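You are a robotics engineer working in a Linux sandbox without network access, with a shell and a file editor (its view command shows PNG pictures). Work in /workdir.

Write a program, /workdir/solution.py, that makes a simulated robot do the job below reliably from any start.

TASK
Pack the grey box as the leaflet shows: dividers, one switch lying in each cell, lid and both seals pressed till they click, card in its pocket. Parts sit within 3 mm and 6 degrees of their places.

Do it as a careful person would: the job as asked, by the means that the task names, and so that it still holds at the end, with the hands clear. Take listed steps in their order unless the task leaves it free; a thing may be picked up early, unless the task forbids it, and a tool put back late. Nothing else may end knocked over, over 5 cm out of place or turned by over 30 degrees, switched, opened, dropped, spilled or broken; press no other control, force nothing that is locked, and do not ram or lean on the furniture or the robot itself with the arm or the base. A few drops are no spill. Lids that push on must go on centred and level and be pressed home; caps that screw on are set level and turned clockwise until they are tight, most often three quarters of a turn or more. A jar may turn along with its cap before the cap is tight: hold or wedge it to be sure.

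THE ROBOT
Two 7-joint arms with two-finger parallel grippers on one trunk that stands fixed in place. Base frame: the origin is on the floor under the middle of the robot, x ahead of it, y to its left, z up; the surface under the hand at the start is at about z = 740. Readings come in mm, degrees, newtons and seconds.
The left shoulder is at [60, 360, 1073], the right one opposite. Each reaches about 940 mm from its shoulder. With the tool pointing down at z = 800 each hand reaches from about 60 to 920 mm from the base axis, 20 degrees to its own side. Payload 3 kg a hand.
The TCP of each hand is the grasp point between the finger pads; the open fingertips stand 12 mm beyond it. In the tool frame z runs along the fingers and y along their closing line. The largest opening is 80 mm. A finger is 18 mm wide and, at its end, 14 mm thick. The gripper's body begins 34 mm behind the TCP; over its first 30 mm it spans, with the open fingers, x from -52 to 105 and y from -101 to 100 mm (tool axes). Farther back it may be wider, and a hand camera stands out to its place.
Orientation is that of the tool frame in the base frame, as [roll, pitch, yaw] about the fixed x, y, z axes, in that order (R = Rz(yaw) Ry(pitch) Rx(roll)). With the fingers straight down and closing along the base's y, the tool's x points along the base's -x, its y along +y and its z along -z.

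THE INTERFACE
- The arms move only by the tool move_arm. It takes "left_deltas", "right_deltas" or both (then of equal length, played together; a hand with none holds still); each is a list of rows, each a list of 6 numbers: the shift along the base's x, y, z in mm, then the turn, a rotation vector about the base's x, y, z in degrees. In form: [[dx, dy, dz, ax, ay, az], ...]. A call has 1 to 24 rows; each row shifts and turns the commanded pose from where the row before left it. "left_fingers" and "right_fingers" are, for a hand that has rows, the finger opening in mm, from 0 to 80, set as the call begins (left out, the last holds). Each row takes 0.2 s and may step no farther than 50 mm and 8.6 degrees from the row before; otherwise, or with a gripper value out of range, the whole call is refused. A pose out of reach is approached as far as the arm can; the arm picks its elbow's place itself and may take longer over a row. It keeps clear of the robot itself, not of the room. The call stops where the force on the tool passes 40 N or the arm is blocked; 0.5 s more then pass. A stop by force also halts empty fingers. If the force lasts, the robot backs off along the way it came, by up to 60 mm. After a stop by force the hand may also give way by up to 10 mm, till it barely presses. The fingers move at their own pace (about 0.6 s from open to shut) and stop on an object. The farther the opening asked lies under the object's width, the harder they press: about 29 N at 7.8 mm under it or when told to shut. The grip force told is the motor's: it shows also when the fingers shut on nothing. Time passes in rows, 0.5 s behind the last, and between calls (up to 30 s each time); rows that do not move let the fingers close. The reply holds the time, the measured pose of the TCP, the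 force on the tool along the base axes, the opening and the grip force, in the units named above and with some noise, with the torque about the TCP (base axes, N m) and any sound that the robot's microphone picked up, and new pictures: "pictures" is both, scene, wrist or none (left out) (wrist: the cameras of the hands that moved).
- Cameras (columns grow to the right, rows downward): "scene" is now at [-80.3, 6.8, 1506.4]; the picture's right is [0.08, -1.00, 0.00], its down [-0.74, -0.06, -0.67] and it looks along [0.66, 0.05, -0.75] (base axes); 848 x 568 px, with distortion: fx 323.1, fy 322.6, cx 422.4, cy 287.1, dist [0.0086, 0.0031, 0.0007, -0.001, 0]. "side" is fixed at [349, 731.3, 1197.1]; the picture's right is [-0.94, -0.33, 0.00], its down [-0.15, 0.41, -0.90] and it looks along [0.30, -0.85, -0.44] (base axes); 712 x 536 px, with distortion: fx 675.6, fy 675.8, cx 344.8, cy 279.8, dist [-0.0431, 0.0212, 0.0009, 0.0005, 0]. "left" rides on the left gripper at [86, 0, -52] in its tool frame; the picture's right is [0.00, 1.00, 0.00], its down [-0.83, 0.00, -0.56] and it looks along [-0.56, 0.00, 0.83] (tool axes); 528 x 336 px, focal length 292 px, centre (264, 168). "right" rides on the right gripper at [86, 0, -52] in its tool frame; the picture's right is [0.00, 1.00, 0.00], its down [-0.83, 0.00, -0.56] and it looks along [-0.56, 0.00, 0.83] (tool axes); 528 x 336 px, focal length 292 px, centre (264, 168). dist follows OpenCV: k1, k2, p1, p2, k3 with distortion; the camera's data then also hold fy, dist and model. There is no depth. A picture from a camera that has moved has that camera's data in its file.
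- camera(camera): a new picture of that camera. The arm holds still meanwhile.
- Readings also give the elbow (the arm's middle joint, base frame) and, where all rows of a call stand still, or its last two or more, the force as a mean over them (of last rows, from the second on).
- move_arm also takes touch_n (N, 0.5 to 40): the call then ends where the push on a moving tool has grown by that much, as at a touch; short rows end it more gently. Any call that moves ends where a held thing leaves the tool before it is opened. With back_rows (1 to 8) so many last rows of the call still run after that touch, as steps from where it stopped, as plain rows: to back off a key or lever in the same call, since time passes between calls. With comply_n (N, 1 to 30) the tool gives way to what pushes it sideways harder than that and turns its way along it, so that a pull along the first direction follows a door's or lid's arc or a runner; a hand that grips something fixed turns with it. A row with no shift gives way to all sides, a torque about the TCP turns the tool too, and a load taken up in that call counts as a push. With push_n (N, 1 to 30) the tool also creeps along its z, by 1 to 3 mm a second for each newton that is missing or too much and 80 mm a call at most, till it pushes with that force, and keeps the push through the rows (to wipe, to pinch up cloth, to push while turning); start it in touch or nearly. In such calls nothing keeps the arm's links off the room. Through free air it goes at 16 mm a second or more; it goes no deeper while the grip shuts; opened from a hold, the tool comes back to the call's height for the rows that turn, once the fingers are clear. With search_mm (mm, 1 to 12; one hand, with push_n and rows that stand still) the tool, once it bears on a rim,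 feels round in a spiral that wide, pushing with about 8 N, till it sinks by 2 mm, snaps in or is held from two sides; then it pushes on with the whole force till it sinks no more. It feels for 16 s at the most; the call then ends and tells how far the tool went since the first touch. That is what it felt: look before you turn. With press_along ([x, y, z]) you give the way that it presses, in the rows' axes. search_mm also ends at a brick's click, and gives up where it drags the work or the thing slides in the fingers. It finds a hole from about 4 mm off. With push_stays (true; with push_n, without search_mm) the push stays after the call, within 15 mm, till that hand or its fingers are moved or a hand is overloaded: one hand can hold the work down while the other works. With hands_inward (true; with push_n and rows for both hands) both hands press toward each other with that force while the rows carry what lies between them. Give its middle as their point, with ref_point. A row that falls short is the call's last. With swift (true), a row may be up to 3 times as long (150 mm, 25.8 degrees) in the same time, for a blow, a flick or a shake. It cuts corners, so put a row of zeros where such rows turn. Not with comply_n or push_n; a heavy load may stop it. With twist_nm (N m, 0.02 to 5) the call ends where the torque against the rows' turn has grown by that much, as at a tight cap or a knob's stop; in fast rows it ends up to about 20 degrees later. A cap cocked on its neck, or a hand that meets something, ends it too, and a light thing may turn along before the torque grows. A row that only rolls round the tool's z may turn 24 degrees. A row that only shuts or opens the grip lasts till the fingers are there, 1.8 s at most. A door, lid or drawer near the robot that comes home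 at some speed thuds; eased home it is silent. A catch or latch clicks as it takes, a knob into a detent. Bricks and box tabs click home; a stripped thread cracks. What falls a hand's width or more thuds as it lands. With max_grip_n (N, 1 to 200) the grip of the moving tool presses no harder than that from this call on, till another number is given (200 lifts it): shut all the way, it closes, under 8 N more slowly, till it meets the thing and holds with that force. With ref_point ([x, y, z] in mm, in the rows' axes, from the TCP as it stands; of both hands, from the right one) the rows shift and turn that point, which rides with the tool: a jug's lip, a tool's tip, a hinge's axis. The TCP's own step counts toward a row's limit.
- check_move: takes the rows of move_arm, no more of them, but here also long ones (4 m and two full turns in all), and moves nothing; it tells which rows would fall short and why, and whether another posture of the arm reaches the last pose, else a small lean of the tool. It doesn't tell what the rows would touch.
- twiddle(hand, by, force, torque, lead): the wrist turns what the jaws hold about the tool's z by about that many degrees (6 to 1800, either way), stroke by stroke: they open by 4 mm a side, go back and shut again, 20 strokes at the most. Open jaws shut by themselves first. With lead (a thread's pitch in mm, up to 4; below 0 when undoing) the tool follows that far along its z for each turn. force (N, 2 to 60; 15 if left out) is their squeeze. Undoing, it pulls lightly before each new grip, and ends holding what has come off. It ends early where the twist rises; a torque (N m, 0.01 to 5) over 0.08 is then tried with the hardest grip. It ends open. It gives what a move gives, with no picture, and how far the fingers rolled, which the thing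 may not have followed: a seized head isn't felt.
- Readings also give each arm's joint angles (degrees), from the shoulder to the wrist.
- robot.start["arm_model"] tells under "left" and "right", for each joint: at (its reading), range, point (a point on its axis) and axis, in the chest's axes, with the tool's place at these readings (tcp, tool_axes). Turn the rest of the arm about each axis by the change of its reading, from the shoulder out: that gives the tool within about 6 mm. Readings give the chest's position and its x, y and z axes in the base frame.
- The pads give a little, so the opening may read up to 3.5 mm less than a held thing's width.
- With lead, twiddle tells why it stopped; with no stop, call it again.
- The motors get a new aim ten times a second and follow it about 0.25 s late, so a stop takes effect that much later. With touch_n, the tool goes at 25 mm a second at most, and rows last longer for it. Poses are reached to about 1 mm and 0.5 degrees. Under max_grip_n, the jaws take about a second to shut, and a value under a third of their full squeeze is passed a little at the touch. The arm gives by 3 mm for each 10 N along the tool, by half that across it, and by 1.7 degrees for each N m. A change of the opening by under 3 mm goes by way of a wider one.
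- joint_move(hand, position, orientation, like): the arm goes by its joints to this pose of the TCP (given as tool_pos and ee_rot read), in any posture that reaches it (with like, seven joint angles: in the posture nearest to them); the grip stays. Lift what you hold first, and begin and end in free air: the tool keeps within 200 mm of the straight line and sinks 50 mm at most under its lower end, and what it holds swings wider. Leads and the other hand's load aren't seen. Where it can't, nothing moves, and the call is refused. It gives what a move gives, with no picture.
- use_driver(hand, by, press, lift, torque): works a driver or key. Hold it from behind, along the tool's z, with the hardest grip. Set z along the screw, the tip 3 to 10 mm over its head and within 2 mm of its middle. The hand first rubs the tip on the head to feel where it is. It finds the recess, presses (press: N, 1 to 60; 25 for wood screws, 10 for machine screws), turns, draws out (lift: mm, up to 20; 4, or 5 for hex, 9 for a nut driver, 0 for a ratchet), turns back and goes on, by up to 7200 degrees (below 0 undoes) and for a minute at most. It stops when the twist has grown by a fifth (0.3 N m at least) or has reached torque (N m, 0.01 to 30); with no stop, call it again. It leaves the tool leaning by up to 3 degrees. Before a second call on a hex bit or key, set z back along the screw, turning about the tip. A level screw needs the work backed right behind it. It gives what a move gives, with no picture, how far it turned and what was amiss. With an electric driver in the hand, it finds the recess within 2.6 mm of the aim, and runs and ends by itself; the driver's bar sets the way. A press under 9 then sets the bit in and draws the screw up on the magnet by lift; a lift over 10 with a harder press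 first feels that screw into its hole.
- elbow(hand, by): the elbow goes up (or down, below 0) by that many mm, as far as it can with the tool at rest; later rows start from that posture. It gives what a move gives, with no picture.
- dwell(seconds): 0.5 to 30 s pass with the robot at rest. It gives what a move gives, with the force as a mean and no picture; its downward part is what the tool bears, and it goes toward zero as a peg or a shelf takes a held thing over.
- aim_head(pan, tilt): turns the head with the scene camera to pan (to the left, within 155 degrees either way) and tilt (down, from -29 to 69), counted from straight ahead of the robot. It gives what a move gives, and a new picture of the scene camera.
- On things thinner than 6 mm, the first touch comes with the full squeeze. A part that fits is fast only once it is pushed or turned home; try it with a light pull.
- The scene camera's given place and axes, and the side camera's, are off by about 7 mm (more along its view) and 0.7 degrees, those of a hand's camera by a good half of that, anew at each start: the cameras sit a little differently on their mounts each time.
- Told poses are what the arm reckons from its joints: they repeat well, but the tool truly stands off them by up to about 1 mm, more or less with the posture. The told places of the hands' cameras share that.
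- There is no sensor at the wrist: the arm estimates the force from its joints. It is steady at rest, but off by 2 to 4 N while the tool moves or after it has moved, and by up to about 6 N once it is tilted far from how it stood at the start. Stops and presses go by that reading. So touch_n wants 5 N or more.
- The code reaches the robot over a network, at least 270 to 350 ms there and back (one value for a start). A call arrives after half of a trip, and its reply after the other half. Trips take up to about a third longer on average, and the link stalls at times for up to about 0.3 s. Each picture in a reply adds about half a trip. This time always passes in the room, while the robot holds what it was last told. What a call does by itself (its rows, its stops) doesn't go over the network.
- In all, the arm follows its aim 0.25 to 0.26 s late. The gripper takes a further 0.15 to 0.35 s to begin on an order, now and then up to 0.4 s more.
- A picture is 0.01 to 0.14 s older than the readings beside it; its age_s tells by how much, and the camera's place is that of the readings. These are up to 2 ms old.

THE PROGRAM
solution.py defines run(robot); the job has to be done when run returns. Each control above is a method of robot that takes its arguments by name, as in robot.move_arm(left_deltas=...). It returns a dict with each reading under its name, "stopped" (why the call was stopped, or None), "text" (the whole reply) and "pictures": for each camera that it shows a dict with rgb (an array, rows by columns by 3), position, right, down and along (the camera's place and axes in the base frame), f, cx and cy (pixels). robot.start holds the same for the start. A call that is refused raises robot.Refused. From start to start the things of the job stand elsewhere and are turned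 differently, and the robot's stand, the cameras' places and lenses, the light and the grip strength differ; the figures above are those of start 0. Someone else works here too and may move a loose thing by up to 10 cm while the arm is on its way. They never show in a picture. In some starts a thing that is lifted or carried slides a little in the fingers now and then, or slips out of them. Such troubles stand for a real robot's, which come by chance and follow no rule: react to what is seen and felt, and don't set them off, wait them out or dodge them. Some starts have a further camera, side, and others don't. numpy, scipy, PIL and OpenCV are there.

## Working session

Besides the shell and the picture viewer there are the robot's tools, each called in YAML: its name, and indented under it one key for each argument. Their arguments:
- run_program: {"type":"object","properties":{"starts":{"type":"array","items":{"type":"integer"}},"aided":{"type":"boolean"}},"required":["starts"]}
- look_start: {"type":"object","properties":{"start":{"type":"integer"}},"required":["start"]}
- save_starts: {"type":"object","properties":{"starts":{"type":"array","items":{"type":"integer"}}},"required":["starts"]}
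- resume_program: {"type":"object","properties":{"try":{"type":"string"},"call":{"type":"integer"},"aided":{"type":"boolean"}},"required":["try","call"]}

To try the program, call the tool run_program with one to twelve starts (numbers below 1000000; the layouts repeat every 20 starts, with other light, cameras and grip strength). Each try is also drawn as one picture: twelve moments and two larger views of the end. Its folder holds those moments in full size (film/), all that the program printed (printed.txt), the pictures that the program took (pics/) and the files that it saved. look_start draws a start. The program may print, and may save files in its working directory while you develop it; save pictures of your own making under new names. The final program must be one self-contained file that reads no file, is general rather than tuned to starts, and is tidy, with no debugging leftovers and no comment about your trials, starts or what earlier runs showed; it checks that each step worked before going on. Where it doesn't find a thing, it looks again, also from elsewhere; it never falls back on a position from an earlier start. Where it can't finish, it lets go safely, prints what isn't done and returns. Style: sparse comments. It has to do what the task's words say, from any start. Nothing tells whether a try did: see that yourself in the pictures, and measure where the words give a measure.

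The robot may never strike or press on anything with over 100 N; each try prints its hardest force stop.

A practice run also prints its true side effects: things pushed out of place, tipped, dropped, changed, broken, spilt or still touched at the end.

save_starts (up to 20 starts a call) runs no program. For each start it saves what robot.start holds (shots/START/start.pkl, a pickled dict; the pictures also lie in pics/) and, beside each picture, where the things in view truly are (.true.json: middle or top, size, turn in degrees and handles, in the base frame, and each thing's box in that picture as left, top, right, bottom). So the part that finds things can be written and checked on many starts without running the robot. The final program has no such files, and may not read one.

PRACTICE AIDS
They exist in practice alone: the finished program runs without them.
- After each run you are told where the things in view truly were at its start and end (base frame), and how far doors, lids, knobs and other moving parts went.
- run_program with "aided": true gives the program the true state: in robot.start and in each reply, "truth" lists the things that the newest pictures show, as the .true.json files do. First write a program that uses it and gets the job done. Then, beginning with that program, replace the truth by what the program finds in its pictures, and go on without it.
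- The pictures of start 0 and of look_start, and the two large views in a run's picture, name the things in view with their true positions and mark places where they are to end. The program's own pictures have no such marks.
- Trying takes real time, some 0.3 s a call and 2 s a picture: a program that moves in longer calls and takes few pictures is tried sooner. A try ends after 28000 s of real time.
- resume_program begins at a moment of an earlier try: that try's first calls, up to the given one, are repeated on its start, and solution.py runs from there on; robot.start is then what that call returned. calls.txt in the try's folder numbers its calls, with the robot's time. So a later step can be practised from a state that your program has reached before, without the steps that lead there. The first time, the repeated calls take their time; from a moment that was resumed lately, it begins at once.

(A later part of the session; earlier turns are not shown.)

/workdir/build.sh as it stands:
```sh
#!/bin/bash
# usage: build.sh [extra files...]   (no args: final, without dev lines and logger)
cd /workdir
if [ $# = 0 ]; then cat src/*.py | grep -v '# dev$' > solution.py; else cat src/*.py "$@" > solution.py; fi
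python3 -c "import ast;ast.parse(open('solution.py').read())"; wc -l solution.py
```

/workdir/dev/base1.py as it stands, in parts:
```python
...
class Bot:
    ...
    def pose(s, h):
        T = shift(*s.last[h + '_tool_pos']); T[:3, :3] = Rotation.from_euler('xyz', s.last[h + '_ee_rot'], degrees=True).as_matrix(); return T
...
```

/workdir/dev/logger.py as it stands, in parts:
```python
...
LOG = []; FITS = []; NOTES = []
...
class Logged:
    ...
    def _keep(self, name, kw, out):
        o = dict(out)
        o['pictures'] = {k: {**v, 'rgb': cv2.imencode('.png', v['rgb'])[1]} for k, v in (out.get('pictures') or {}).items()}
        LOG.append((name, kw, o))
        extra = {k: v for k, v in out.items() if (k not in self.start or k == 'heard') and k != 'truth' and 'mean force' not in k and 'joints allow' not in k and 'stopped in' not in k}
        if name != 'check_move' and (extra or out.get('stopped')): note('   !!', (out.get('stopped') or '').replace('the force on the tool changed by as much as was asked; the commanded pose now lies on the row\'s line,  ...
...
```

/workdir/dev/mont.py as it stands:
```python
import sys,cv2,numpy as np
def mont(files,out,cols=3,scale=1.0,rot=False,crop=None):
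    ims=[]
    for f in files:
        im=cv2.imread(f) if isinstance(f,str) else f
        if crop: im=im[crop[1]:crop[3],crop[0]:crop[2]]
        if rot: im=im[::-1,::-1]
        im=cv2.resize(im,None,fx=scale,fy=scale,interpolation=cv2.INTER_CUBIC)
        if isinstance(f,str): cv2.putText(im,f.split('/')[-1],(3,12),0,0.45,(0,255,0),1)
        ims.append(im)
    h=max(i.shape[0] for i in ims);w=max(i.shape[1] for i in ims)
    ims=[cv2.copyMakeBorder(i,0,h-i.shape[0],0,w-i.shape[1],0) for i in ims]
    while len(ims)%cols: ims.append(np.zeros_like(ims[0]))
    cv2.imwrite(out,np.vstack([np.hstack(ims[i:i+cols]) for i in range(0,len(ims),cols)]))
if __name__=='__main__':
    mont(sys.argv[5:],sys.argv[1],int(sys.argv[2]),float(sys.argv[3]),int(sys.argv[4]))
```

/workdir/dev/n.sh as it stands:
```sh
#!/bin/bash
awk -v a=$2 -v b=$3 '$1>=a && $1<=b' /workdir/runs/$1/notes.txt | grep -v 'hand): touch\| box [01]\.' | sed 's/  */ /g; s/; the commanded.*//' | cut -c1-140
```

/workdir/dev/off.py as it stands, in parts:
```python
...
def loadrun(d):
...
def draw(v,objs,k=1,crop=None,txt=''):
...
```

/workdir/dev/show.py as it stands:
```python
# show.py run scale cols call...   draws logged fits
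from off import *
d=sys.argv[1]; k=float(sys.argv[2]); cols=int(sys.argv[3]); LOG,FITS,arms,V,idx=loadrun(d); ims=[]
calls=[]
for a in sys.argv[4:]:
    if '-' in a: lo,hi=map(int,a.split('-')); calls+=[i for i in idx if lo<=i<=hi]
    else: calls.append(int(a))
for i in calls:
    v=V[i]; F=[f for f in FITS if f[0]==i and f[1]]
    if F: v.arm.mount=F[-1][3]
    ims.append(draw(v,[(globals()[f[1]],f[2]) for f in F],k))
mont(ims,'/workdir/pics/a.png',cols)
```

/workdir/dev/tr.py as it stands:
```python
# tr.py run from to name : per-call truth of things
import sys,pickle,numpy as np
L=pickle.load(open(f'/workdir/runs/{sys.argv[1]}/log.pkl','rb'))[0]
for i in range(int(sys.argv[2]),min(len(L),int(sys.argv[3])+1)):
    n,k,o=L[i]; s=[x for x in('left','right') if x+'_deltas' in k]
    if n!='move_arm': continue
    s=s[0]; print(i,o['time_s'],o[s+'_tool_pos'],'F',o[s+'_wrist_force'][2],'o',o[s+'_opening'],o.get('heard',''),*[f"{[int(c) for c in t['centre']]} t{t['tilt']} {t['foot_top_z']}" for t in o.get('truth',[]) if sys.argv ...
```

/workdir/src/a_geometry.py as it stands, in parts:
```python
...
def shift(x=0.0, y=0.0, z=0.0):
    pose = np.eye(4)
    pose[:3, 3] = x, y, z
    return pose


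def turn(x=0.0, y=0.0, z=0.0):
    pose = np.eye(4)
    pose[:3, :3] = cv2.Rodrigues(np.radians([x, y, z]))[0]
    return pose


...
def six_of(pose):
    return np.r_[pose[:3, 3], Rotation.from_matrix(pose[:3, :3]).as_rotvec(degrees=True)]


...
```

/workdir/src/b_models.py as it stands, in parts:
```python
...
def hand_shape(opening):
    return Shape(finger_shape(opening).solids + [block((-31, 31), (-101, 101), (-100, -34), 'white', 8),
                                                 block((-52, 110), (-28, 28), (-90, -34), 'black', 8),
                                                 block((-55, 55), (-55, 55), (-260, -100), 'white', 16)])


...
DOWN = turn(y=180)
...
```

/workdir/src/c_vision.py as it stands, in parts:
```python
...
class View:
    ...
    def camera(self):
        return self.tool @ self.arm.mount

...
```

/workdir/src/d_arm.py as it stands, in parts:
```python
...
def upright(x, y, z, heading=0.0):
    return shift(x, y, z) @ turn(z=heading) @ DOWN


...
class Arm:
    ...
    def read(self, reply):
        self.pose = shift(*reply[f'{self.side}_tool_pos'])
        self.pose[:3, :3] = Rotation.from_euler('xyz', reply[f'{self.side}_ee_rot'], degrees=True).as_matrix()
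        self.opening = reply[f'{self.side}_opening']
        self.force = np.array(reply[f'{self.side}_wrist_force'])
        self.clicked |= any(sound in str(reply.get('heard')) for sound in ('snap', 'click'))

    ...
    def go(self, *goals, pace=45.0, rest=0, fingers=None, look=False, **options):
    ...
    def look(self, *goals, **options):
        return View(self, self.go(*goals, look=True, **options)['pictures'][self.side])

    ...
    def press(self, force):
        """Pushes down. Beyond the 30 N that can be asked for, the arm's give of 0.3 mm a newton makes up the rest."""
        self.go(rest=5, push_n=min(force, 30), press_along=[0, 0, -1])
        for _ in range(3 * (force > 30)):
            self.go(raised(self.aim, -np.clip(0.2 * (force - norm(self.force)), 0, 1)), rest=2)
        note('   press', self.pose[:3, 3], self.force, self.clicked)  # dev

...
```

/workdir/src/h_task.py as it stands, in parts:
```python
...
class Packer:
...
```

run_program:
  starts: [9,13,15,16]
  aided: true

```text
start 9: the program ran to its end; ended at 751 s after 282 calls; force stops 1, the hardest at 40 N; side effects: none; picture: runs/026_start9/film.png
truly, at the start (base frame, mm): grey returnable box middle [714.0, -46.0, 760.0], turned -90.0 degrees; short divider middle [569.0, -148.0, 759.0], turned -90.0 degrees; short divider middle [535.0, -148.0, 759.0], turned -90.0 degrees; long divider middle [603.0, -148.0, 759.0], turned -90.0 degrees; finished switch middle [664.0, 241.0, 751.0], turned -6.0 degrees; finished switch middle [833.0, 119.0, 751.0], turned 20.0 degrees; finished switch middle [825.0, 193.0, 751.0], turned 25.0 degrees; finished switch middle [739.0, 224.0, 751.0], turned 33.0 degrees; finished switch middle [732.0, 153.0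, 751.0], turned -2.0 degrees; finished switch middle [827.0, -17.0, 751.0], turned -85.0 degrees; pink kanban card middle [500.0, -148.0, 768.0], turned -90.0 degrees; yellow box lid middle [544.0, 126.0, 753.0], turned -89.0 degrees; red push seal middle [522.0, -291.0, 752.0], turned -174.0 degrees; red push seal middle [857.0, -75.0, 752.0], turned 116.0 degrees; white glide track middle [738.0, 323.0, 759.0], turned -90.0 degrees; small yellow bin middle [588.0, 328.0, 761.0], turned 3.0 degrees
truly, at the end (base frame, mm): grey returnable box middle [714.0, -43.0, 760.0], turned -90.0 degrees; short divider middle [719.0, -11.0, 760.0], turned 180.0 degrees; short divider middle [720.0, -75.0, 760.0], turned 180.0 degrees; long divider middle [719.0, -43.0, 760.0], turned -90.0 degrees; finished switch middle [500.0, -21.0, 751.0], turned -33.0 degrees; finished switch middle [748.0, -108.0, 755.0], turned -89.0 degrees; finished switch middle [748.0, 21.0, 755.0], turned -89.0 degrees; finished switch middle [739.0, 224.0, 751.0], turned 33.0 degrees; finished switch middle [683.0, 186.0, 751.0], turned -3.0 degrees; finished switch middle [827.0, -17.0, 751.0], turned -85.0 degrees; pink kanban card middle [500.0, -148.0, 768.0], turned -90.0 degrees; yellow box lid middle [544.0, 126.0, 753.0], turned -89.0 degrees; red push seal middle [522.0, -291.0, 752.0], turned -174.0 degrees; red push seal middle [857.0, -75.0, 752.0], turned 116.0 degrees; black pipe saddle middle [510.0, 466.0, 762.0], turned -99.0 degrees; green sign middle [506.0, 560.0, 766.0], turned -90.0 degrees
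Stopped: the fingers missed a switch. Not done: the back row of switches, the front row of switches, the lid, the seals, the card.
88 the fingers missed a switch; 116 the fingers missed a switch; 174 the fingers missed a switch; 184 the fingers missed a switch; 194 the fingers missed a switch; 204 the fingers missed a switch; 214 the fingers missed a switch; 224 the fingers missed a switch; 231 a switch is not where it was; 242 the fingers missed a switch; 252 the fingers missed a switch; 259 a switch is not where it was; 267 stopped in row 3 (right hand): the force on the ; 277 the fingers missed a switch
cpu 90 s, calls 283

start 13: the program ran to its end; ended at 1383 s after 724 calls; force stops 0; side effects: none; picture: runs/026_start13/film.png
truly, at the start (base frame, mm): grey returnable box middle [704.0, 59.0, 760.0], turned -85.0 degrees; short divider middle [569.0, -48.0, 759.0], turned -90.0 degrees; short divider middle [535.0, -48.0, 759.0], turned -90.0 degrees; long divider middle [603.0, -48.0, 759.0], turned -90.0 degrees; finished switch middle [657.0, 232.0, 751.0], turned 48.0 degrees; finished switch middle [833.0, 73.0, 751.0], turned -171.0 degrees; finished switch middle [743.0, 230.0, 751.0], turned 79.0 degrees; finished switch middle [808.0, 319.0, 751.0], turned -105.0 degrees; finished switch middle [886.0, 323.0, 751.0], turned 67.0 degrees; finished switch middle [825.0, 153.0, 751.0], turned -9.0 degrees; pink kanban card middle [500.0, -48.0, 768.0], turned -90.0 degrees; yellow box lid middle [538.0, 237.0, 753.0], turned -89.0 degrees; red push seal middle [641.0, -152.0, 752.0], turned -19.0 degrees; red push seal middle [592.0, -173.0, 752.0], turned -76.0 degrees; small yellow bin middle [588.0, 428.0, 761.0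], turned 3.0 degrees; white glide track middle [738.0, 423.0, 759.0], turned -90.0 degrees
truly, at the end (base frame, mm): grey returnable box middle [700.0, 57.0, 760.0], turned -85.0 degrees; short divider middle [709.0, 25.0, 760.0], turned 5.0 degrees; short divider middle [703.0, 89.0, 760.0], turned 5.0 degrees; long divider middle [706.0, 57.0, 760.0], turned -85.0 degrees; finished switch middle [735.0, 60.0, 755.0], turned -85.0 degrees; finished switch middle [679.0, 55.0, 755.0], turned -81.0 degrees; finished switch middle [729.0, 124.0, 755.0], turned -85.0 degrees; finished switch middle [673.0, 119.0, 755.0], turned -84.0 degrees; finished switch middle [741.0, -4.0, 755.0], turned -84.0 degrees; finished switch middle [683.0, -9.0, 755.0], turned -84.0 degrees; pink kanban card middle [500.0, -48.0, 768.0], turned -90.0 degrees; yellow box lid middle [706.0, 57.0, 788.0], turned -85.0 degrees; red push seal middle [715.0, -52.0, 778.0], turned 51.0 degrees; red push seal middle [697.0, 166.0, 780.0], turned -32.0 degrees; black pipe saddle middle [510.0, 498.0, 762.0], turned -79.0 degrees; steel pipe clip middle [510.0, 428.0, 753.0], turned -97.0 degrees
truly, parts that move: second cover tip slides from 0 (shut) to 4 (open) mm: 0 at the start, 0 to 0 on the way, 0 at the end; fourth cover tip slides from 0 (shut) to 4 (open) mm: 0 at the start, 0 to 0 on the way, 0 at the end
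Stopped: a seal did not click. Not done: the seals, the card.
194 a switch is not where it was; 311 a seal did not click; 352 a seal does not go in; 400 a seal does not go in; 446 a seal does not go in; 494 a seal does not go in; 539 a seal does not go in; 584 a seal does not go in; 632 a seal does not go in; 664 a seal did not click; 687 a seal did not click; 697 a part slipped out of the fingers; 720 a seal did not click
cpu 100 s, calls 725

start 15: the program ran to its end; ended at 571 s after 234 calls; force stops 5, the hardest at 51 N; side effects: fr track was pushed out of place; picture: runs/026_start15/film.png
truly, at the start (base frame, mm): grey returnable box middle [609.0, -39.0, 760.0], turned -88.0 degrees; short divider middle [469.0, -148.0, 759.0], turned -90.0 degrees; short divider middle [435.0, -148.0, 759.0], turned -90.0 degrees; long divider middle [503.0, -148.0, 759.0], turned -90.0 degrees; finished switch middle [595.0, 221.0, 751.0], turned 19.0 degrees; finished switch middle [887.0, 222.0, 751.0], turned -24.0 degrees; finished switch middle [634.0, 128.0, 751.0], turned -20.0 degrees; finished switch middle [722.0, -3.0, 751.0], turned 69.0 degrees; finished switch middle [761.0, 249.0, 751.0], turned 74.0 degrees; finished switch middle [716.0, 134.0, 751.0], turned 19.0 degrees; pink kanban card middle [400.0, -148.0, 768.0], turned -90.0 degrees; yellow box lid middle [451.0, 100.0, 753.0], turned -87.0 degrees; red push seal middle [746.0, -78.0, 752.0], turned -49.0 degrees; red push seal middle [649.0, -260.0, 752.0], turned -176.0 degrees; white glide track middle [638.0, 323.0, 759.0], turned -90.0 degrees; second cover tip middle [640.0, -464.0, 758.0], slid to 0.0 (shut 0.0, open 4.0)
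truly, at the end (base frame, mm): grey returnable box middle [608.0, -37.0, 760.0], turned -89.0 degrees; short divider middle [613.0, -5.0, 760.0], turned -179.0 degrees; short divider middle [615.0, -68.0, 760.0], turned -179.0 degrees; long divider middle [614.0, -37.0, 760.0], turned -89.0 degrees; finished switch middle [641.0, 29.0, 755.0], turned -88.0 degrees; finished switch middle [887.0, 222.0, 751.0], turned -24.0 degrees; finished switch middle [634.0, 128.0, 751.0], turned -20.0 degrees; finished switch middle [643.0, -35.0, 755.0], turned -89.0 degrees; finished switch middle [761.0, 249.0, 751.0], turned 74.0 degrees; finished switch middle [575.0, 180.0, 751.0], turned 31.0 degrees; pink kanban card middle [400.0, -148.0, 768.0], turned -90.0 degrees; yellow box lid middle [451.0, 100.0, 753.0], turned -87.0 degrees; red push seal middle [746.0, -78.0, 752.0], turned -49.0 degrees; red push seal middle [649.0, -260.0, 752.0], turned -176.0 degrees; black pipe saddle middle [410.0, 466.0, 762.0], turned -99.0 degrees; green sign middle [406.0, 560.0, 766.0], turned -90.0 degrees
truly, parts that move: second cover tip slides from 0 (shut) to 4 (open) mm: 0 at the start, 0 to 0 on the way, 0 at the end
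Stopped: a switch is out of reach. Not done: the back row of switches, the front row of switches, the lid, the seals, the card.
156 stopped in row 2 (left hand): the force on the t; 176 stopped in row 24 (left hand): the force on the ; 183 stopped in row 8 (left hand): the force on the t; 190 stopped in row 8 (left hand): the force on the t; 198 stopped in row 2 (left hand): the force on the t; 203 a switch is out of reach; 208 a switch is out of reach; 213 a switch is out of reach; 218 a switch is out of reach; 223 a switch is out of reach; 228 a switch is out of reach; 233 a switch is out of reach
cpu 73 s, calls 235

start 16: the program ran to its end; ended at 1435 s after 541 calls; force stops 1, the hardest at 40 N; side effects: none; picture: runs/026_start16/film.png
truly, at the start (base frame, mm): grey returnable box middle [664.0, -96.0, 760.0], turned -90.0 degrees; short divider middle [519.0, -198.0, 759.0], turned -90.0 degrees; short divider middle [485.0, -198.0, 759.0], turned -90.0 degrees; long divider middle [553.0, -198.0, 759.0], turned -90.0 degrees; finished switch middle [838.0, 236.0, 751.0], turned 6.0 degrees; finished switch middle [785.0, -27.0, 751.0], turned 59.0 degrees; finished switch middle [662.0, 189.0, 751.0], turned -81.0 degrees; finished switch middle [678.0, 90.0, 751.0], turned -24.0 degrees; finished switch middle [744.0, 163.0, 751.0], turned 89.0 degrees; finished switch middle [758.0, 80.0, 751.0], turned -16.0 degrees; pink kanban card middle [450.0, -198.0, 768.0], turned -90.0 degrees; yellow box lid middle [514.0, 53.0, 753.0], turned -91.0 degrees; red push seal middle [798.0, -129.0, 752.0], turned -67.0 degrees; red push seal middle [577.0, -94.0, 752.0], turned 120.0 degrees; long cream post middle [532.0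, 360.0, 787.0], turned -90.0 degrees; small yellow bin middle [538.0, 278.0, 761.0], turned 3.0 degrees
truly, at the end (base frame, mm): grey returnable box middle [664.0, -102.0, 760.0], turned -89.0 degrees; short divider middle [670.0, -70.0, 760.0], turned -179.0 degrees; short divider middle [670.0, -134.0, 760.0], turned -179.0 degrees; long divider middle [670.0, -102.0, 760.0], turned -89.0 degrees; finished switch middle [700.0, -101.0, 755.0], turned -87.0 degrees; finished switch middle [700.0, -163.0, 755.0], turned -89.0 degrees; finished switch middle [641.0, -38.0, 755.0], turned -89.0 degrees; finished switch middle [698.0, -37.0, 755.0], turned -89.0 degrees; finished switch middle [645.0, -165.0, 755.0], turned -87.0 degrees; finished switch middle [644.0, -103.0, 755.0], turned -89.0 degrees; pink kanban card middle [450.0, -199.0, 768.0], turned -90.0 degrees; yellow box lid middle [670.0, -102.0, 788.0], turned -89.0 degrees; red push seal middle [590.0, -177.0, 747.0], turned -132.0 degrees; red push seal middle [672.0, -212.0, 778.0], turned -54.0 degrees; green sign middle [456.0, 510.0, 766.0], turned -90.0 degrees; black pipe saddle middle [460.0, 416.0, 762.0], turned -99.0 degrees
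Stopped: the fingers missed a seal. Not done: the seals, the card.
239 a part slipped out of the fingers; 268 the fingers missed a switch; 319 a seal did not click; 356 a seal does not go in; 375 a part slipped out of the fingers; 398 a seal did not click; 405 a seal is not where it was; 429 a seal did not click; 472 a seal is not where it was; 480 the fingers missed a seal; 486 stopped in row 3 (right hand): the force on the ; 491 a seal is not where it was; 499 the fingers missed a seal; 504 a seal is not where it was; 509 a seal is not where it was; 514 a se
cpu 300 s, calls 542
```

```bash
cd /workdir; dev/n.sh 026_start9 78 125 | grep -v "held\|wide"; echo ...; dev/n.sh 026_start9 165 185
```

```text
79 DONE long divider
79 track long divider 1.00 234 [ 0.38 -0. 0.15 0.01 0. -0. ]
79 ADMIT long divider [-0. 0.38 0.15 -0. 0.01 -0. ]
79 PLAN switch pack 6.91 left [732.49 150.93 -1.92] [-64.33 28.25 0. ] hold 7.40 0.00 10.00
82 track switch 0.90 161 [-1.21 3.41 -0.56 -0.18 0.11 -0.1 ]
86 grip 0.00 [ 0.1 1.3 -0.4]
88 TROUBLE the fingers missed a switch
91 locate [(1.2, 0.89, 545), (1.17, 0.89, 545), (1.17, 0.89, 546), (1.16, 0.89, 545)]
91 located switch 1.20 [682.19 187.9 739.91 -0.38 0.47 -2.58]
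91 PLAN switch pack 19.96 left [824.87 190.58 26.02] [-64.33 28.25 0. ] hold 7.40 0.00 10.00
93 track switch 0.93 161 [-0.79 3.97 -0.56 -0.2 -0.05 -0.54]
97 grip 7.00 [-0.3 0.8 0.7]
99 MOVE pack 4.96 left [-64.33 28.25 4. 0. 0. 0. ]
104 gap 0.36
108 DONE switch
108 track switch 0.86 130 [ 0.51 0.1 -0.48 0.03 0.15 0.8 ]
108 ADMIT switch [-0.11 0.48 -0.48 -0.15 0.03 0.8 ]
108 PLAN switch set down 93.83 right [828.09 -18.72 -84.89] [ 575. -295. -120.15] hold 49.40 -90.00 30.00
112 track switch 0.88 148 [-0.51 0.09 0.29 0.07 -0.13 -0.13]
115 feel True [-2.65 0.7 5.01 -0.01 0.38 -0.08] [-1.4 -2.6 3.4]
116 TROUBLE the fingers missed a switch
120 locate [(1.27, 0.91, 490), (1.26, 0.9, 487), (0.98, 0.61, 485), (0.94, 0.57, 485)]
120 located switch 1.27 [827.78 -18.51 740.87 -0.16 0.41 -85.08]
120 PLAN switch set down 25.09 left [834.23 117.67 20.82] [600. -20. -0.15] hold 23.50 -90.00 15.00
123 track switch 0.90 168 [-1.67 2.2 -0.11 -0.02 0.09 -0.21]
...
167 DONE switch
167 track switch 0.83 165 [ 0.48 -0. -0.49 0.07 0.13 1.64]
167 ADMIT switch [-0.02 0.45 -0.49 -0.13 0.07 1.64]
167 PLAN switch set down 95.51 right [827.85 -18.54 -85.08] [ 575. -295. -120.29] hold 49.40 -90.00 30.00
170 track switch 0.90 148 [-0.14 -0.23 -0.05 0.08 -0.05 0.09]
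173 feel True [-1.35 -0.28 4.72 -0.12 0.55 -0.11] [ 1. -0.9 1.2]
174 TROUBLE the fingers missed a switch
178 locate [(1.28, 0.92, 489), (1.27, 0.9, 486), (0.98, 0.61, 471), (0.89, 0.52, 466)]
178 located switch 1.28 [827.8 -18.65 740.73 -0.2 -0.22 -85.33]
178 PLAN switch set down 97.64 right [827.79 -18.6 -85.33] [ 575. -295. -120.3] hold 49.40 -90.00 30.00
180 track switch 0.88 148 [-0.1 -0.27 -0.01 0.02 -0.01 0.28]
183 feel True [-2.93 -0.6 5.42 -0.04 0.31 -0.25] [ 0.9 -1. -0.5]
184 TROUBLE the fingers missed a switch
```

```bash
cd /workdir && dev/n.sh 026_start15 140 203 | grep -v "held\|wide" | cut -c1-200; echo; dev/n.sh 026_start13 270 322 | cut -c1-130
```

```text
142 grip 7.30 [-0.4 -0.4 -0.4]
144 MOVE pack 1.30 left [ 0. 28.25 4. 0. 0. 0. ]
149 gap 0.19
153 DONE switch
153 track switch 0.73 122 [ 0.51 0.91 -0.28 0.05 0.07 -1.05]
153 ADMIT switch [-0.91 0.52 -0.28 -0.07 0.05 -1.05]
153 PLAN switch set down 350.01 left [886.2 221.66 -24.51] [575.05 180.06 -24.51] hold 13 75.00 90.00
156 !! stopped in row 2 (left hand): the force on the tool passed its limit at 48 N (the readings are from after the stop)
156 TROUBLE stopped in row 2 (left hand): the force on the tool passed its limit at 48 N (the readings are from after the stop)
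157 !! {'stops so far': '1, the hardest at 48 N'}
158 !! {'stops so far': '1, the hardest at 48 N'}
159 !! {'stops so far': '1, the hardest at 48 N'}
159 locate [(1.1, 0.89, 528), (1.1, 0.88, 528), (1.1, 0.88, 528), (0.71, 0.47, 451)]
159 located switch 1.10 [887.04 221.49 738.71 -1.15 0.1 -24.64]
159 PLAN switch set down 13.99 left [714.79 134.66 18.12] [625. 205. 31.12] hold 23.50 -90.00 0.00
161 !! {'stops so far': '1, the hardest at 48 N'}
161 track switch 0.86 184 [ 0.85 0.13 0.51 -0.05 0.03 0.31]
162 !! {'stops so far': '1, the hardest at 48 N'}
163 !! {'stops so far': '1, the hardest at 48 N'}
164 !! {'stops so far': '1, the hardest at 48 N'}
165 !! {'stops so far': '1, the hardest at 48 N'}
165 grip 22.60 [-0.4 0.2 -1. ]
166 !! {'stops so far': '1, the hardest at 48 N'}
167 MOVE set down 7.81 left [575. 180. 740. 0. 0. 31.12]
168 !! {'stops so far': '1, the hardest at 48 N'}
169 !! {'stops so far': '1, the hardest at 48 N'}
170 !! {'stops so far': '1, the hardest at 48 N'}
171 feel True [-0.01 0.94 1.76 0.29 -0.1 -0.09] [ 0.7 -0.1 -0.2]
172 !! {'stops so far': '1, the hardest at 48 N'}
173 !! {'stops so far': '1, the hardest at 48 N'}
173 PLAN switch set down 351.42 left [887.11 221.7 -24.64] [525.02 255.06 20.36] hold 13 -105.00 90.00
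174 check row 2, 3, 4, 5, 6, 7 (row 2: joint 2, 6 at its end (1 is at the shoulder); short by 35.0 mm and 14.0 degrees; another posture of t
174 PLAN switch set down 351.80 left [887.11 221.7 -24.64] [675.06 180.03 -24.64] hold 13 75.00 90.00
176 !! stopped in row 24 (left hand): the force on the tool passed its limit at 40 N (the readings are from after the stop)
176 TROUBLE stopped in row 24 (left hand): the force on the tool passed its limit at 40 N (the readings are from after the stop)
177 !! {'stops so far': '2, the hardest at 48 N'}
178 !! {'stops so far': '2, the hardest at 48 N'}
179 !! {'stops so far': '2, the hardest at 48 N'}
179 locate [(1.1, 0.87, 528), (1.1, 0.87, 528), (1.1, 0.87, 528), (0.73, 0.5, 505)]
179 located switch 1.10 [887.28 221.59 739.06 -0.69 0.09 -24.55]
179 PLAN switch set down 351.05 left [887.32 221.71 -24.55] [525.02 255.06 20.45] hold 13 -105.00 90.00
180 check row 2, 3, 4, 5, 6, 7 (row 2: joint 2, 7 at its end (1 is at the shoulder); short by 29.0 mm and 19.0 degrees; another posture of t
180 PLAN switch set down 351.44 left [887.32 221.71 -24.55] [675.06 180.03 -24.55] hold 13 75.00 90.00
182 !! {'stops so far': '2, the hardest at 48 N'}
183 !! stopped in row 8 (left hand): the force on the tool passed its limit at 40 N (the readings are from after the stop)
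183 TROUBLE stopped in row 8 (left hand): the force on the tool passed its limit at 40 N (the readings are from after the stop)
184 !! {'stops so far': '3, the hardest at 48 N'}
185 !! {'stops so far': '3, the hardest at 48 N'}
186 !! {'stops so far': '3, the hardest at 48 N'}
186 locate [(1.13, 0.9, 525), (1.13, 0.9, 525), (0.69, 0.45, 512), (0.68, 0.44, 454)]
186 located switch 1.13 [887.05 221.73 738.85 -0.72 0.26 -24.57]
186 PLAN switch set down 351.26 left [887.13 221.85 -24.58] [525.02 255.06 20.42] hold 13 -105.00 90.00
187 check row 2, 3, 4, 5, 6, 7 (row 2: joint 2, 7 at its end (1 is at the shoulder); short by 28.0 mm and 18.0 degrees; another posture of t
187 PLAN switch set down 351.65 left [887.13 221.85 -24.58] [675.06 180.03 -24.58] hold 13 75.00 90.00
189 !! {'stops so far': '3, the hardest at 48 N'}
190 !! stopped in row 8 (left hand): the force on the tool passed its limit at 40 N (the readings are from after the stop)
190 TROUBLE stopped in row 8 (left hand): the force on the tool passed its limit at 40 N (the readings are from after the stop)
191 !! {'stops so far': '4, the hardest at 48 N'}
192 !! {'stops so far': '4, the hardest at 48 N'}
193 !! {'stops so far': '4, the hardest at 48 N'}
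193 locate [(1.11, 0.87, 526), (1.1, 0.87, 526), (0.74, 0.49, 518), (0.73, 0.5, 533)]
193 located switch 1.11 [887.05 221.83 739.12 -0.76 -0.09 -24.56]
193 PLAN switch set down 350.97 left [887.06 221.98 -24.55] [525.02 255.06 20.45] hold 13 -105.00 90.00
194 check row 2, 3, 4, 5, 6, 7 (row 2: joint 2 at its end (1 is at the shoulder); short by 30.0 mm and 20.0 degrees; another posture of the 
194 PLAN switch set down 351.36 left [887.06 221.98 -24.55] [675.06 180.03 -24.55] hold 13 75.00 90.00
196 !! {'stops so far': '4, the hardest at 48 N'}
197 !! {'stops so far': '4, the hardest at 48 N'}
197 track switch 0.90 154 [-0.4 0.02 0.21 0.12 0.11 0.03]
198 !! stopped in row 2 (left hand): the force on the tool passed its limit at 51 N (the readings are from after the stop)
198 TROUBLE stopped in row 2 (left hand): the force on the tool passed its limit at 51 N (the readings are from after the stop)
199 !! {'stops so far': '5, the hardest at 51 N'}
200 !! {'stops so far': '5, the hardest at 51 N'}
201 !! {'stops so far': '5, the hardest at 51 N'}
201 locate [(1.14, 0.9, 530), (1.14, 0.9, 528), (1.13, 0.9, 528), (0.74, 0.51, 444)]
201 located switch 1.14 [887.03 221.82 739.05 -0.51 0.45 -24.54]
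201 PLAN switch set down 351.05 left [887.13 221.9 -24.54] [525.02 255.06 20.46] hold 13 -105.00 90.00
202 check row 2, 3, 4, 5, 6, 7 (row 2: joint 2, 7 at its end (1 is at the shoulder); short by 28.0 mm and 18.0 degrees; another posture of t
202 PLAN switch set down 352.39 left [887.13 221.9 -24.54] [525.06 255.03 -24.54] hold 21.60 -75.00 90.00
203 check row 2, 3, 4, 5, 6, 7 (row 2: joint 2, 5 at its end (1 is at the shoulder); short by 39.0 mm and 31.0 degrees; another posture of t
203 TROUBLE a switch is out of reach

270 track lid 0.95 286 [-1.09 -1.24 0.43 -0.54 -0.11 0.82]
274 grip 9.50 [0.5 0. 0.7]
276 MOVE pack 1.30 left [ 0. 0. 33.6 0. 0. 180. ]
277 held lid 0.92 130 [ 1.49 -0.24 0.21 -0.01 -0.13 0.14] 9.50
277 wide 0.92 130 [-1.96 0.05 -0. -0.06 -0.01 0. ]
282 feel True [ 0.09 0.28 3.01 -0.05 -0. -0.24] [-0.7 -1. -0.4]
282 gap 1.01
286 feel True [ 0.1 -0.44 8.03 -0.05 -0. -0.24] [-1.2 -1.1 1. ]
287 press [703.9 58. 812.5] [-14.5 6.1 30.4] True
290 DONE lid
290 PLAN seal pack 2.72 right [ 641.23 -152.64 0.55] [110. 0. 60.] hold 13.20 0.00 0.00
293 track seal 0.85 58 [ 0.37 0.72 -0.22 0. 0.02 0.43]
297 grip 12.60 [-0.8 0.7 2.6]
299 MOVE pack 1.60 right [110. 0. 25.2 0. 0. 150. ]
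300 held seal 0.67 39 [ 0.27 0.31 0.14 -0.02 0.5 0. ] 12.60
300 wide 0.80 39 [ 2.47 -0.11 -1.74 -0.04 -1.66 0. ]
304 gap 5.00
308 feel True [-0.49 -0.53 2.49 0.2 -0.21 0.12] [-0.2 0.7 2.5]
309 press [714.9 -50.9 803. ] [-3.7 -1.6 11. ] False
310 press [715.5 -51. 802.9] [-7.7 -3.5 18.5] False
311 TROUBLE a seal did not click
314 locate [(1.13, 0.84, 103), (1.12, 0.83, 103), (1.12, 0.83, 103), (1.11, 0.82, 103)]
314 located seal 1.13 [716.97 -53.22 765.72 -1.13 -6.77 -67.5 ]
314 PLAN seal pack 2.62 right [ 591.66 -173.96 1.03] [110. 0. 0.] hold 13.20 120.00 0.00
316 track seal 0.83 59 [-0.28 1.24 -0.26 0. 0.01 -0.11]
320 grip 12.80 [-1.5 0.2 2.3]
322 MOVE pack 1.64 right [110. 0. 25.2 0. 0. -60. ]
```

```bash
cd /workdir/dev && sed -i "s/and 'stopped in' not in k}/and 'stopped in' not in k and 'so far' not in k}/" logger.py; python3 tr.py 026_start13 281 290 lid; python3 tr.py 026_start13 303 311 'e' | cut -c1-260; n=$(grep "DONE lid" ../runs/026_start16/notes.txt | cut -d' ' -f1); python3 tr.py 026_start16 $((n-9)) $n lid; grep "press" ../runs/026_start16/notes.txt | head -5
```

```text
281 555.9 [703.8, 56.9, 806.9] F -1.8 o 9.5  [704, 57, 796] t0 [783.0, 810.0]
282 557.5 [703.9, 57.3, 798.2] F -0.4 o 9.5  [704, 58, 788] t0 [775.0, 800.0]
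283 559.0 [703.9, 57.3, 798.2] F -0.4 o 17.5  [704, 58, 788] t0 [775.0, 800.0]
284 560.2 [703.6, 57.3, 814.0] F -0.9 o 17.5  [704, 58, 788] t0 [775.0, 800.0]
285 561.8 [703.6, 58.0, 820.7] F -0.8 o 0.0  [704, 58, 788] t0 [775.0, 800.0]
286 563.7 [703.7, 58.2, 812.6] F 1.0 o 0.0 snap [704, 58, 788] t0 [775.0, 800.0]
287 565.4 [703.9, 58.0, 812.5] F 30.4 o 0.0  [704, 58, 787] t0 [775.0, 800.0]
288 566.9 [703.1, 58.1, 831.3] F -0.4 o 0.0  [704, 58, 788] t0 [775.0, 800.0]
289 568.1 [702.9, 57.9, 861.9] F -1.8 o 0.0  [704, 58, 788] t0 [775.0, 800.0]
290 569.9 [704.0, 57.5, 887.6] F -1.1 o 80.1  [704, 58, 788] t0 [775.0, 800.0]
303 594.9 [713.4, -54.0, 811.8] F 2.0 o 12.6  [740, -3, 755] t0 [744.0, 766.0] [682, -9, 755] t0 [744.0, 766.0] [714, -54, 797] t1 [785.0, 810.0]
304 596.3 [713.7, -52.6, 800.4] F 4.6 o 12.6  [740, -3, 755] t0 [744.0, 766.0] [682, -9, 755] t0 [744.0, 766.0] [714, -52, 786] t1 [773.0, 799.0]
305 597.7 [713.6, -54.3, 799.0] F 2.1 o 20.6  [740, -3, 755] t0 [744.0, 766.0] [682, -9, 755] t0 [744.0, 766.0] [715, -51, 779] t0 [766.0, 791.0]
306 598.9 [713.6, -54.3, 815.2] F 1.8 o 20.6  [740, -3, 755] t0 [744.0, 766.0] [682, -9, 755] t0 [744.0, 766.0] [715, -51, 779] t0 [766.0, 791.0]
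307 600.6 [714.8, -51.4, 816.1] F 1.4 o 0.0  [740, -3, 755] t0 [744.0, 766.0] [682, -9, 755] t0 [744.0, 766.0] [715, -51, 779] t0 [766.0, 791.0]
308 602.9 [714.5, -51.0, 803.2] F 2.5 o 0.0  [740, -3, 755] t0 [744.0, 766.0] [682, -9, 755] t0 [744.0, 766.0] [715, -51, 779] t1 [766.0, 791.0]
309 604.7 [714.9, -50.9, 803.0] F 11.0 o 0.0  [740, -3, 755] t0 [744.0, 766.0] [682, -9, 755] t0 [744.0, 766.0] [715, -51, 779] t1 [766.0, 791.0]
310 606.5 [715.5, -51.0, 802.9] F 18.5 o 0.0  [740, -3, 755] t0 [744.0, 766.0] [682, -9, 755] t0 [744.0, 766.0] [715, -51, 779] t1 [766.0, 791.0]
311 607.9 [715.1, -51.9, 829.5] F 2.0 o 0.0  [740, -3, 755] t0 [744.0, 766.0] [682, -9, 755] t0 [744.0, 766.0] [715, -51, 779] t0 [766.0, 791.0]
290 635.4 [668.6, -95.9, 807.1] F 1.2 o 9.8  [669, -96, 796] t0 [783.0, 810.0]
291 637.2 [668.6, -95.9, 798.1] F 2.2 o 9.8  [669, -96, 788] t0 [775.0, 800.0]
292 639.0 [668.6, -96.1, 798.1] F 1.5 o 17.6  [669, -96, 788] t0 [775.0, 800.0]
293 640.2 [668.5, -95.9, 814.1] F 0.5 o 17.6  [669, -96, 788] t0 [775.0, 800.0]
294 641.9 [668.5, -97.0, 820.4] F 1.9 o 0.0  [669, -96, 788] t0 [775.0, 800.0]
295 643.6 [668.3, -97.3, 812.7] F 2.7 o 0.0 snap [669, -96, 788] t0 [775.0, 800.0]
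296 645.4 [668.5, -97.2, 812.5] F 31.5 o 0.0  [669, -96, 787] t0 [775.0, 800.0]
297 647.0 [668.6, -97.9, 832.6] F 2.1 o 0.0  [669, -96, 788] t0 [775.0, 800.0]
298 648.2 [668.4, -97.8, 862.7] F 1.1 o 0.0  [669, -96, 788] t0 [775.0, 800.0]
299 650.0 [667.9, -95.7, 887.0] F 1.3 o 79.5  [669, -96, 788] t0 [775.0, 800.0]
33    press [655.  -62.8 774. ] [-2.8  0.4 12.2] False
54    press [ 656.  -127.   773.9] [-2.5 -1.1 11.7] False
75    press [ 672.1 -108.1  774.9] [-3.3 -1.  12.4] False
296    press [668.5 -97.2 812.5] [-11.7  -2.3  31.5] True
317    press [ 668.7 -206.9  803.2] [-4.1 -0.2 11.4] False
```

```bash
cd /workdir && cat > dev/x3.py <<'EOF'
RESUME = ('026_start13', 285)
def experiment(P):
    a = min(P.arms, key=lambda a: a.pose[2, 3]); b = P.bench
    def say(f): r = LOG[-1][2]; print(f, r.get('heard'), a.pose[:3, 3], a.force, r[a.side + '_wrist_torque'], [(t['centre'][2], t['tilt'], t['foot_top_z']) for t in r.get('truth', []) if 'lid' in t['name']])
    a.press(4); say(4); a.press(4); say(4); a.press(4); say(4)
    for f in (10, 15, 20, 24, 27, 30):
        a.press(f); say(f)
        a.go(shift(*a.force[:2] * 0.13) @ a.aim, rest=3); say('  side')
        if a.clicked: break
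    a.press(4); say(4)
EOF
./build.sh dev/logger.py dev/restore.py dev/x3.py
```

```text
1550 solution.py
```

resume_program:
  try: "026_start13"
  call: 285
  aided: true

```text
start 13: the program ran to its end; ended at 583 s after 12 calls; force stops 0; side effects: pk lid is still touched; picture: runs/027_start13/film.png
truly, at the start (base frame, mm): grey returnable box middle [704.0, 59.0, 760.0], turned -85.0 degrees; short divider middle [569.0, -48.0, 759.0], turned -90.0 degrees; short divider middle [535.0, -48.0, 759.0], turned -90.0 degrees; long divider middle [603.0, -48.0, 759.0], turned -90.0 degrees; finished switch middle [657.0, 232.0, 751.0], turned 48.0 degrees; finished switch middle [833.0, 73.0, 751.0], turned -171.0 degrees; finished switch middle [743.0, 230.0, 751.0], turned 79.0 degrees; finished switch middle [808.0, 319.0, 751.0], turned -105.0 degrees; finished switch middle [886.0, 323.0, 751.0], turned 67.0 degrees; finished switch middle [825.0, 153.0, 751.0], turned -9.0 degrees; pink kanban card middle [500.0, -48.0, 768.0], turned -90.0 degrees; yellow box lid middle [538.0, 237.0, 753.0], turned -89.0 degrees; red push seal middle [641.0, -152.0, 752.0], turned -19.0 degrees; red push seal middle [592.0, -173.0, 752.0], turned -76.0 degrees; small yellow bin middle [588.0, 428.0, 761.0], turned 3.0 degrees; white glide track middle [738.0, 423.0, 759.0], turned -90.0 degrees
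truly, at the end (base frame, mm): grey returnable box middle [698.0, 57.0, 760.0], turned -85.0 degrees; short divider middle [707.0, 26.0, 760.0], turned 6.0 degrees; short divider middle [701.0, 90.0, 760.0], turned 6.0 degrees; long divider middle [704.0, 57.0, 760.0], turned -85.0 degrees; finished switch middle [733.0, 60.0, 755.0], turned -84.0 degrees; finished switch middle [678.0, 55.0, 755.0], turned -80.0 degrees; finished switch middle [726.0, 124.0, 755.0], turned -84.0 degrees; finished switch middle [671.0, 119.0, 755.0], turned -83.0 degrees; finished switch middle [740.0, -3.0, 755.0], turned -84.0 degrees; finished switch middle [682.0, -9.0, 755.0], turned -84.0 degrees; pink kanban card middle [500.0, -48.0, 768.0], turned -90.0 degrees; yellow box lid middle [704.0, 58.0, 786.0], turned -85.0 degrees; red push seal middle [641.0, -152.0, 752.0], turned -19.0 degrees; red push seal middle [592.0, -173.0, 752.0], turned -76.0 degrees; leaflet middle [1012.0, 26.0, 873.0], turned -79.0 degrees; white glide track middle [738.0, 423.0, 759.0], turned -90.0 degrees
truly, parts that move: second cover tip slides from 0 (shut) to 4 (open) mm: 0 at the start, 0 to 0 on the way, 0 at the end
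4 None [703.5  58.1 812.8] [-1.1 -1.3  0.7] [0.23, 0.11, 0.07] [(788.0, 0, [775.0, 800.0]), (759.0, 0, [740.0, 778.0])]
4 None [703.8  58.1 812.6] [-2.3 -0.5  4.2] [0.2, 0.15, 0.1] [(787.0, 0, [775.0, 800.0]), (759.0, 0, [740.0, 778.0])]
4 None [703.8  58.1 812.6] [-2.5 -0.6  4.2] [0.22, 0.1, 0.09] [(787.0, 0, [775.0, 800.0]), (759.0, 0, [740.0, 778.0])]
10 None [704.   58.  812.5] [-5.4  1.   9.5] [0.19, 0.13, 0.09] [(787.0, 0, [775.0, 800.0]), (759.0, 0, [740.0, 778.0])]
  side None [704.   58.  812.5] [-2.9  0.7  9. ] [0.21, 0.13, 0.07] [(787.0, 0, [775.0, 800.0]), (759.0, 0, [740.0, 778.0])]
15 None [704.   58.  812.5] [-4.9  0.  14.3] [0.24, 0.13, 0.1] [(787.0, 0, [775.0, 800.0]), (759.0, 0, [740.0, 778.0])]
  side None [703.9  58.  812.5] [-1.9 -0.4 13.8] [0.24, 0.12, 0.05] [(787.0, 0, [775.0, 800.0]), (759.0, 0, [740.0, 778.0])]
20 None [704.   57.9 812.4] [-4.1  1.2 19. ] [0.25, 0.17, 0.04] [(787.0, 0, [775.0, 800.0]), (759.0, 0, [740.0, 778.0])]
  side None [704.   57.9 812.4] [-4.  1. 19.] [0.24, 0.17, 0.04] [(787.0, 0, [775.0, 800.0]), (759.0, 0, [740.0, 778.0])]
24 snap [703.8  58.  811.4] [-6.9  2.8 23.3] [0.23, 0.11, 0.03] [(786.0, 0, [774.0, 799.0]), (759.0, 0, [740.0, 778.0])]
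  side None [703.8  58.  811.4] [-2.7  1.4 22.1] [0.18, 0.07, 0.01] [(786.0, 0, [774.0, 799.0]), (759.0, 0, [740.0, 778.0])]
4 None [702.4  58.3 811.4] [ 2.6 -1.6  4.6] [0.22, 0.0, -0.05] [(786.0, 0, [774.0, 799.0]), (759.0, 0, [740.0, 778.0])]

cpu 0 s, calls 13
```

```bash
cd /workdir && cat > dev/x4.py <<'EOF'
def _run(robot):
    P = Packer(robot); L, Rr = P.arms
    L.go(upright(520, 130, 1000, -90), fingers=30)
    for heading in (0, -90, -45):
        L.go(upright(520, 130, 1000, heading))
        for pose in (shift(520, -120, 1040) @ turn(x=80) @ turn(z=-90) @ DOWN,):
            v = Rr.look(pose, rest=3); print(len(LOG) - 1, six_of(Rr.pose), six_of(L.pose))
        robot.camera(camera='side')
def _snapshot(): pass
EOF
./build.sh dev/logger.py dev/x4.py; cd dev; python3 show.py 026_start13 2 1 300
```

```text
1532 solution.py
```

run_program:
  starts: [0]
  aided: true

```text
start 0: the program ran to its end; ended at 22 s after 10 calls; force stops 0; side effects: none; picture: runs/028_start0/film.png
truly, at the start (base frame, mm): grey returnable box middle [678.0, -49.0, 760.0], turned -82.0 degrees; short divider middle [519.0, -148.0, 759.0], turned -90.0 degrees; short divider middle [485.0, -148.0, 759.0], turned -90.0 degrees; long divider middle [553.0, -148.0, 759.0], turned -90.0 degrees; finished switch middle [596.0, 233.0, 751.0], turned 8.0 degrees; finished switch middle [613.0, 116.0, 751.0], turned -4.0 degrees; finished switch middle [688.0, 195.0, 751.0], turned 8.0 degrees; finished switch middle [763.0, 133.0, 751.0], turned -108.0 degrees; finished switch middle [775.0, 236.0, 751.0], turned -161.0 degrees; finished switch middle [690.0, 257.0, 751.0], turned 89.0 degrees; pink kanban card middle [450.0, -148.0, 768.0],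 turned -90.0 degrees; yellow box lid middle [490.0, 132.0, 753.0], turned -90.0 degrees; red push seal middle [521.0, -42.0, 752.0], turned -18.0 degrees; red push seal middle [762.0, -198.0, 752.0], turned 172.0 degrees; second cover tip middle [690.0, -464.0, 758.0], slid to 0.0 (shut 0.0, open 4.0); small yellow bin middle [538.0, 328.0, 761.0], turned 3.0 degrees
truly, at the end (base frame, mm): grey returnable box middle [678.0, -49.0, 760.0], turned -82.0 degrees; short divider middle [519.0, -148.0, 759.0], turned -90.0 degrees; short divider middle [485.0, -148.0, 759.0], turned -90.0 degrees; long divider middle [553.0, -148.0, 759.0], turned -90.0 degrees; finished switch middle [596.0, 233.0, 751.0], turned 8.0 degrees; finished switch middle [613.0, 116.0, 751.0], turned -4.0 degrees; finished switch middle [688.0, 195.0, 751.0], turned 8.0 degrees; finished switch middle [763.0, 133.0, 751.0], turned -108.0 degrees; finished switch middle [775.0, 236.0, 751.0], turned -161.0 degrees; finished switch middle [690.0, 257.0, 751.0], turned 89.0 degrees; pink kanban card middle [450.0, -148.0, 768.0], turned -90.0 degrees; yellow box lid middle [490.0, 132.0, 753.0], turned -90.0 degrees; red push seal middle [521.0, -42.0, 752.0], turned -18.0 degrees; red push seal middle [762.0, -198.0, 752.0], turned 172.0 degrees; small yellow bin middle [538.0, 328.0, 761.0], turned 3.0 degrees; steel pipe clip middle [460.0, 328.0, 753.0], turned -97.0 degrees
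truly, parts that move: second cover tip slides from 0 (shut) to 4 (open) mm: 0 at the start, 0 to 0 on the way, 0 at the end
3 [ 520.8  -119.8  1040.6   -76.56  -76.51  -64.43] [519.7  129.4  999.7   -0.16 179.9    0.  ]
6 [ 520.8  -119.8  1040.6   -76.55  -76.64  -64.31] [519.9  129.4  999.9  127.72 126.83   0.  ]
9 [ 520.8  -119.8  1040.6   -76.55  -76.64  -64.31] [519.9  129.5  999.9   68.59 166.42   0.  ]

cpu 0 s, calls 11
```

```bash
cd /workdir/dev && cp ../pics/a.png ../pics/seal.png && python3 - <<'EOF'
from off import *
LOG,FITS,arms,V,idx=loadrun('028_start0'); ims=[]
for i in (3,6):
    v=V[i]; arms['left'].read(LOG[i][2]); ims.append(draw(v,[(hand_shape(30),arms['left'].pose)],2,(60,0,470,336)))
s=cv2.imread('/workdir/pics/seal.png')[330:672,330:730]; ims.append(cv2.resize(s,None,fx=1.3,fy=1.3))
ims.append(cv2.imdecode(LOG[4][2]['pictures']['side']['rgb'],1)[:440,:,::-1].copy())
mont(ims,'/workdir/pics/a.png',2)
im=cv2.imread('/workdir/pics/a.png'); cv2.imwrite('/workdir/pics/a.png',im[:1120])
EOF
```

```text
(no output)
```

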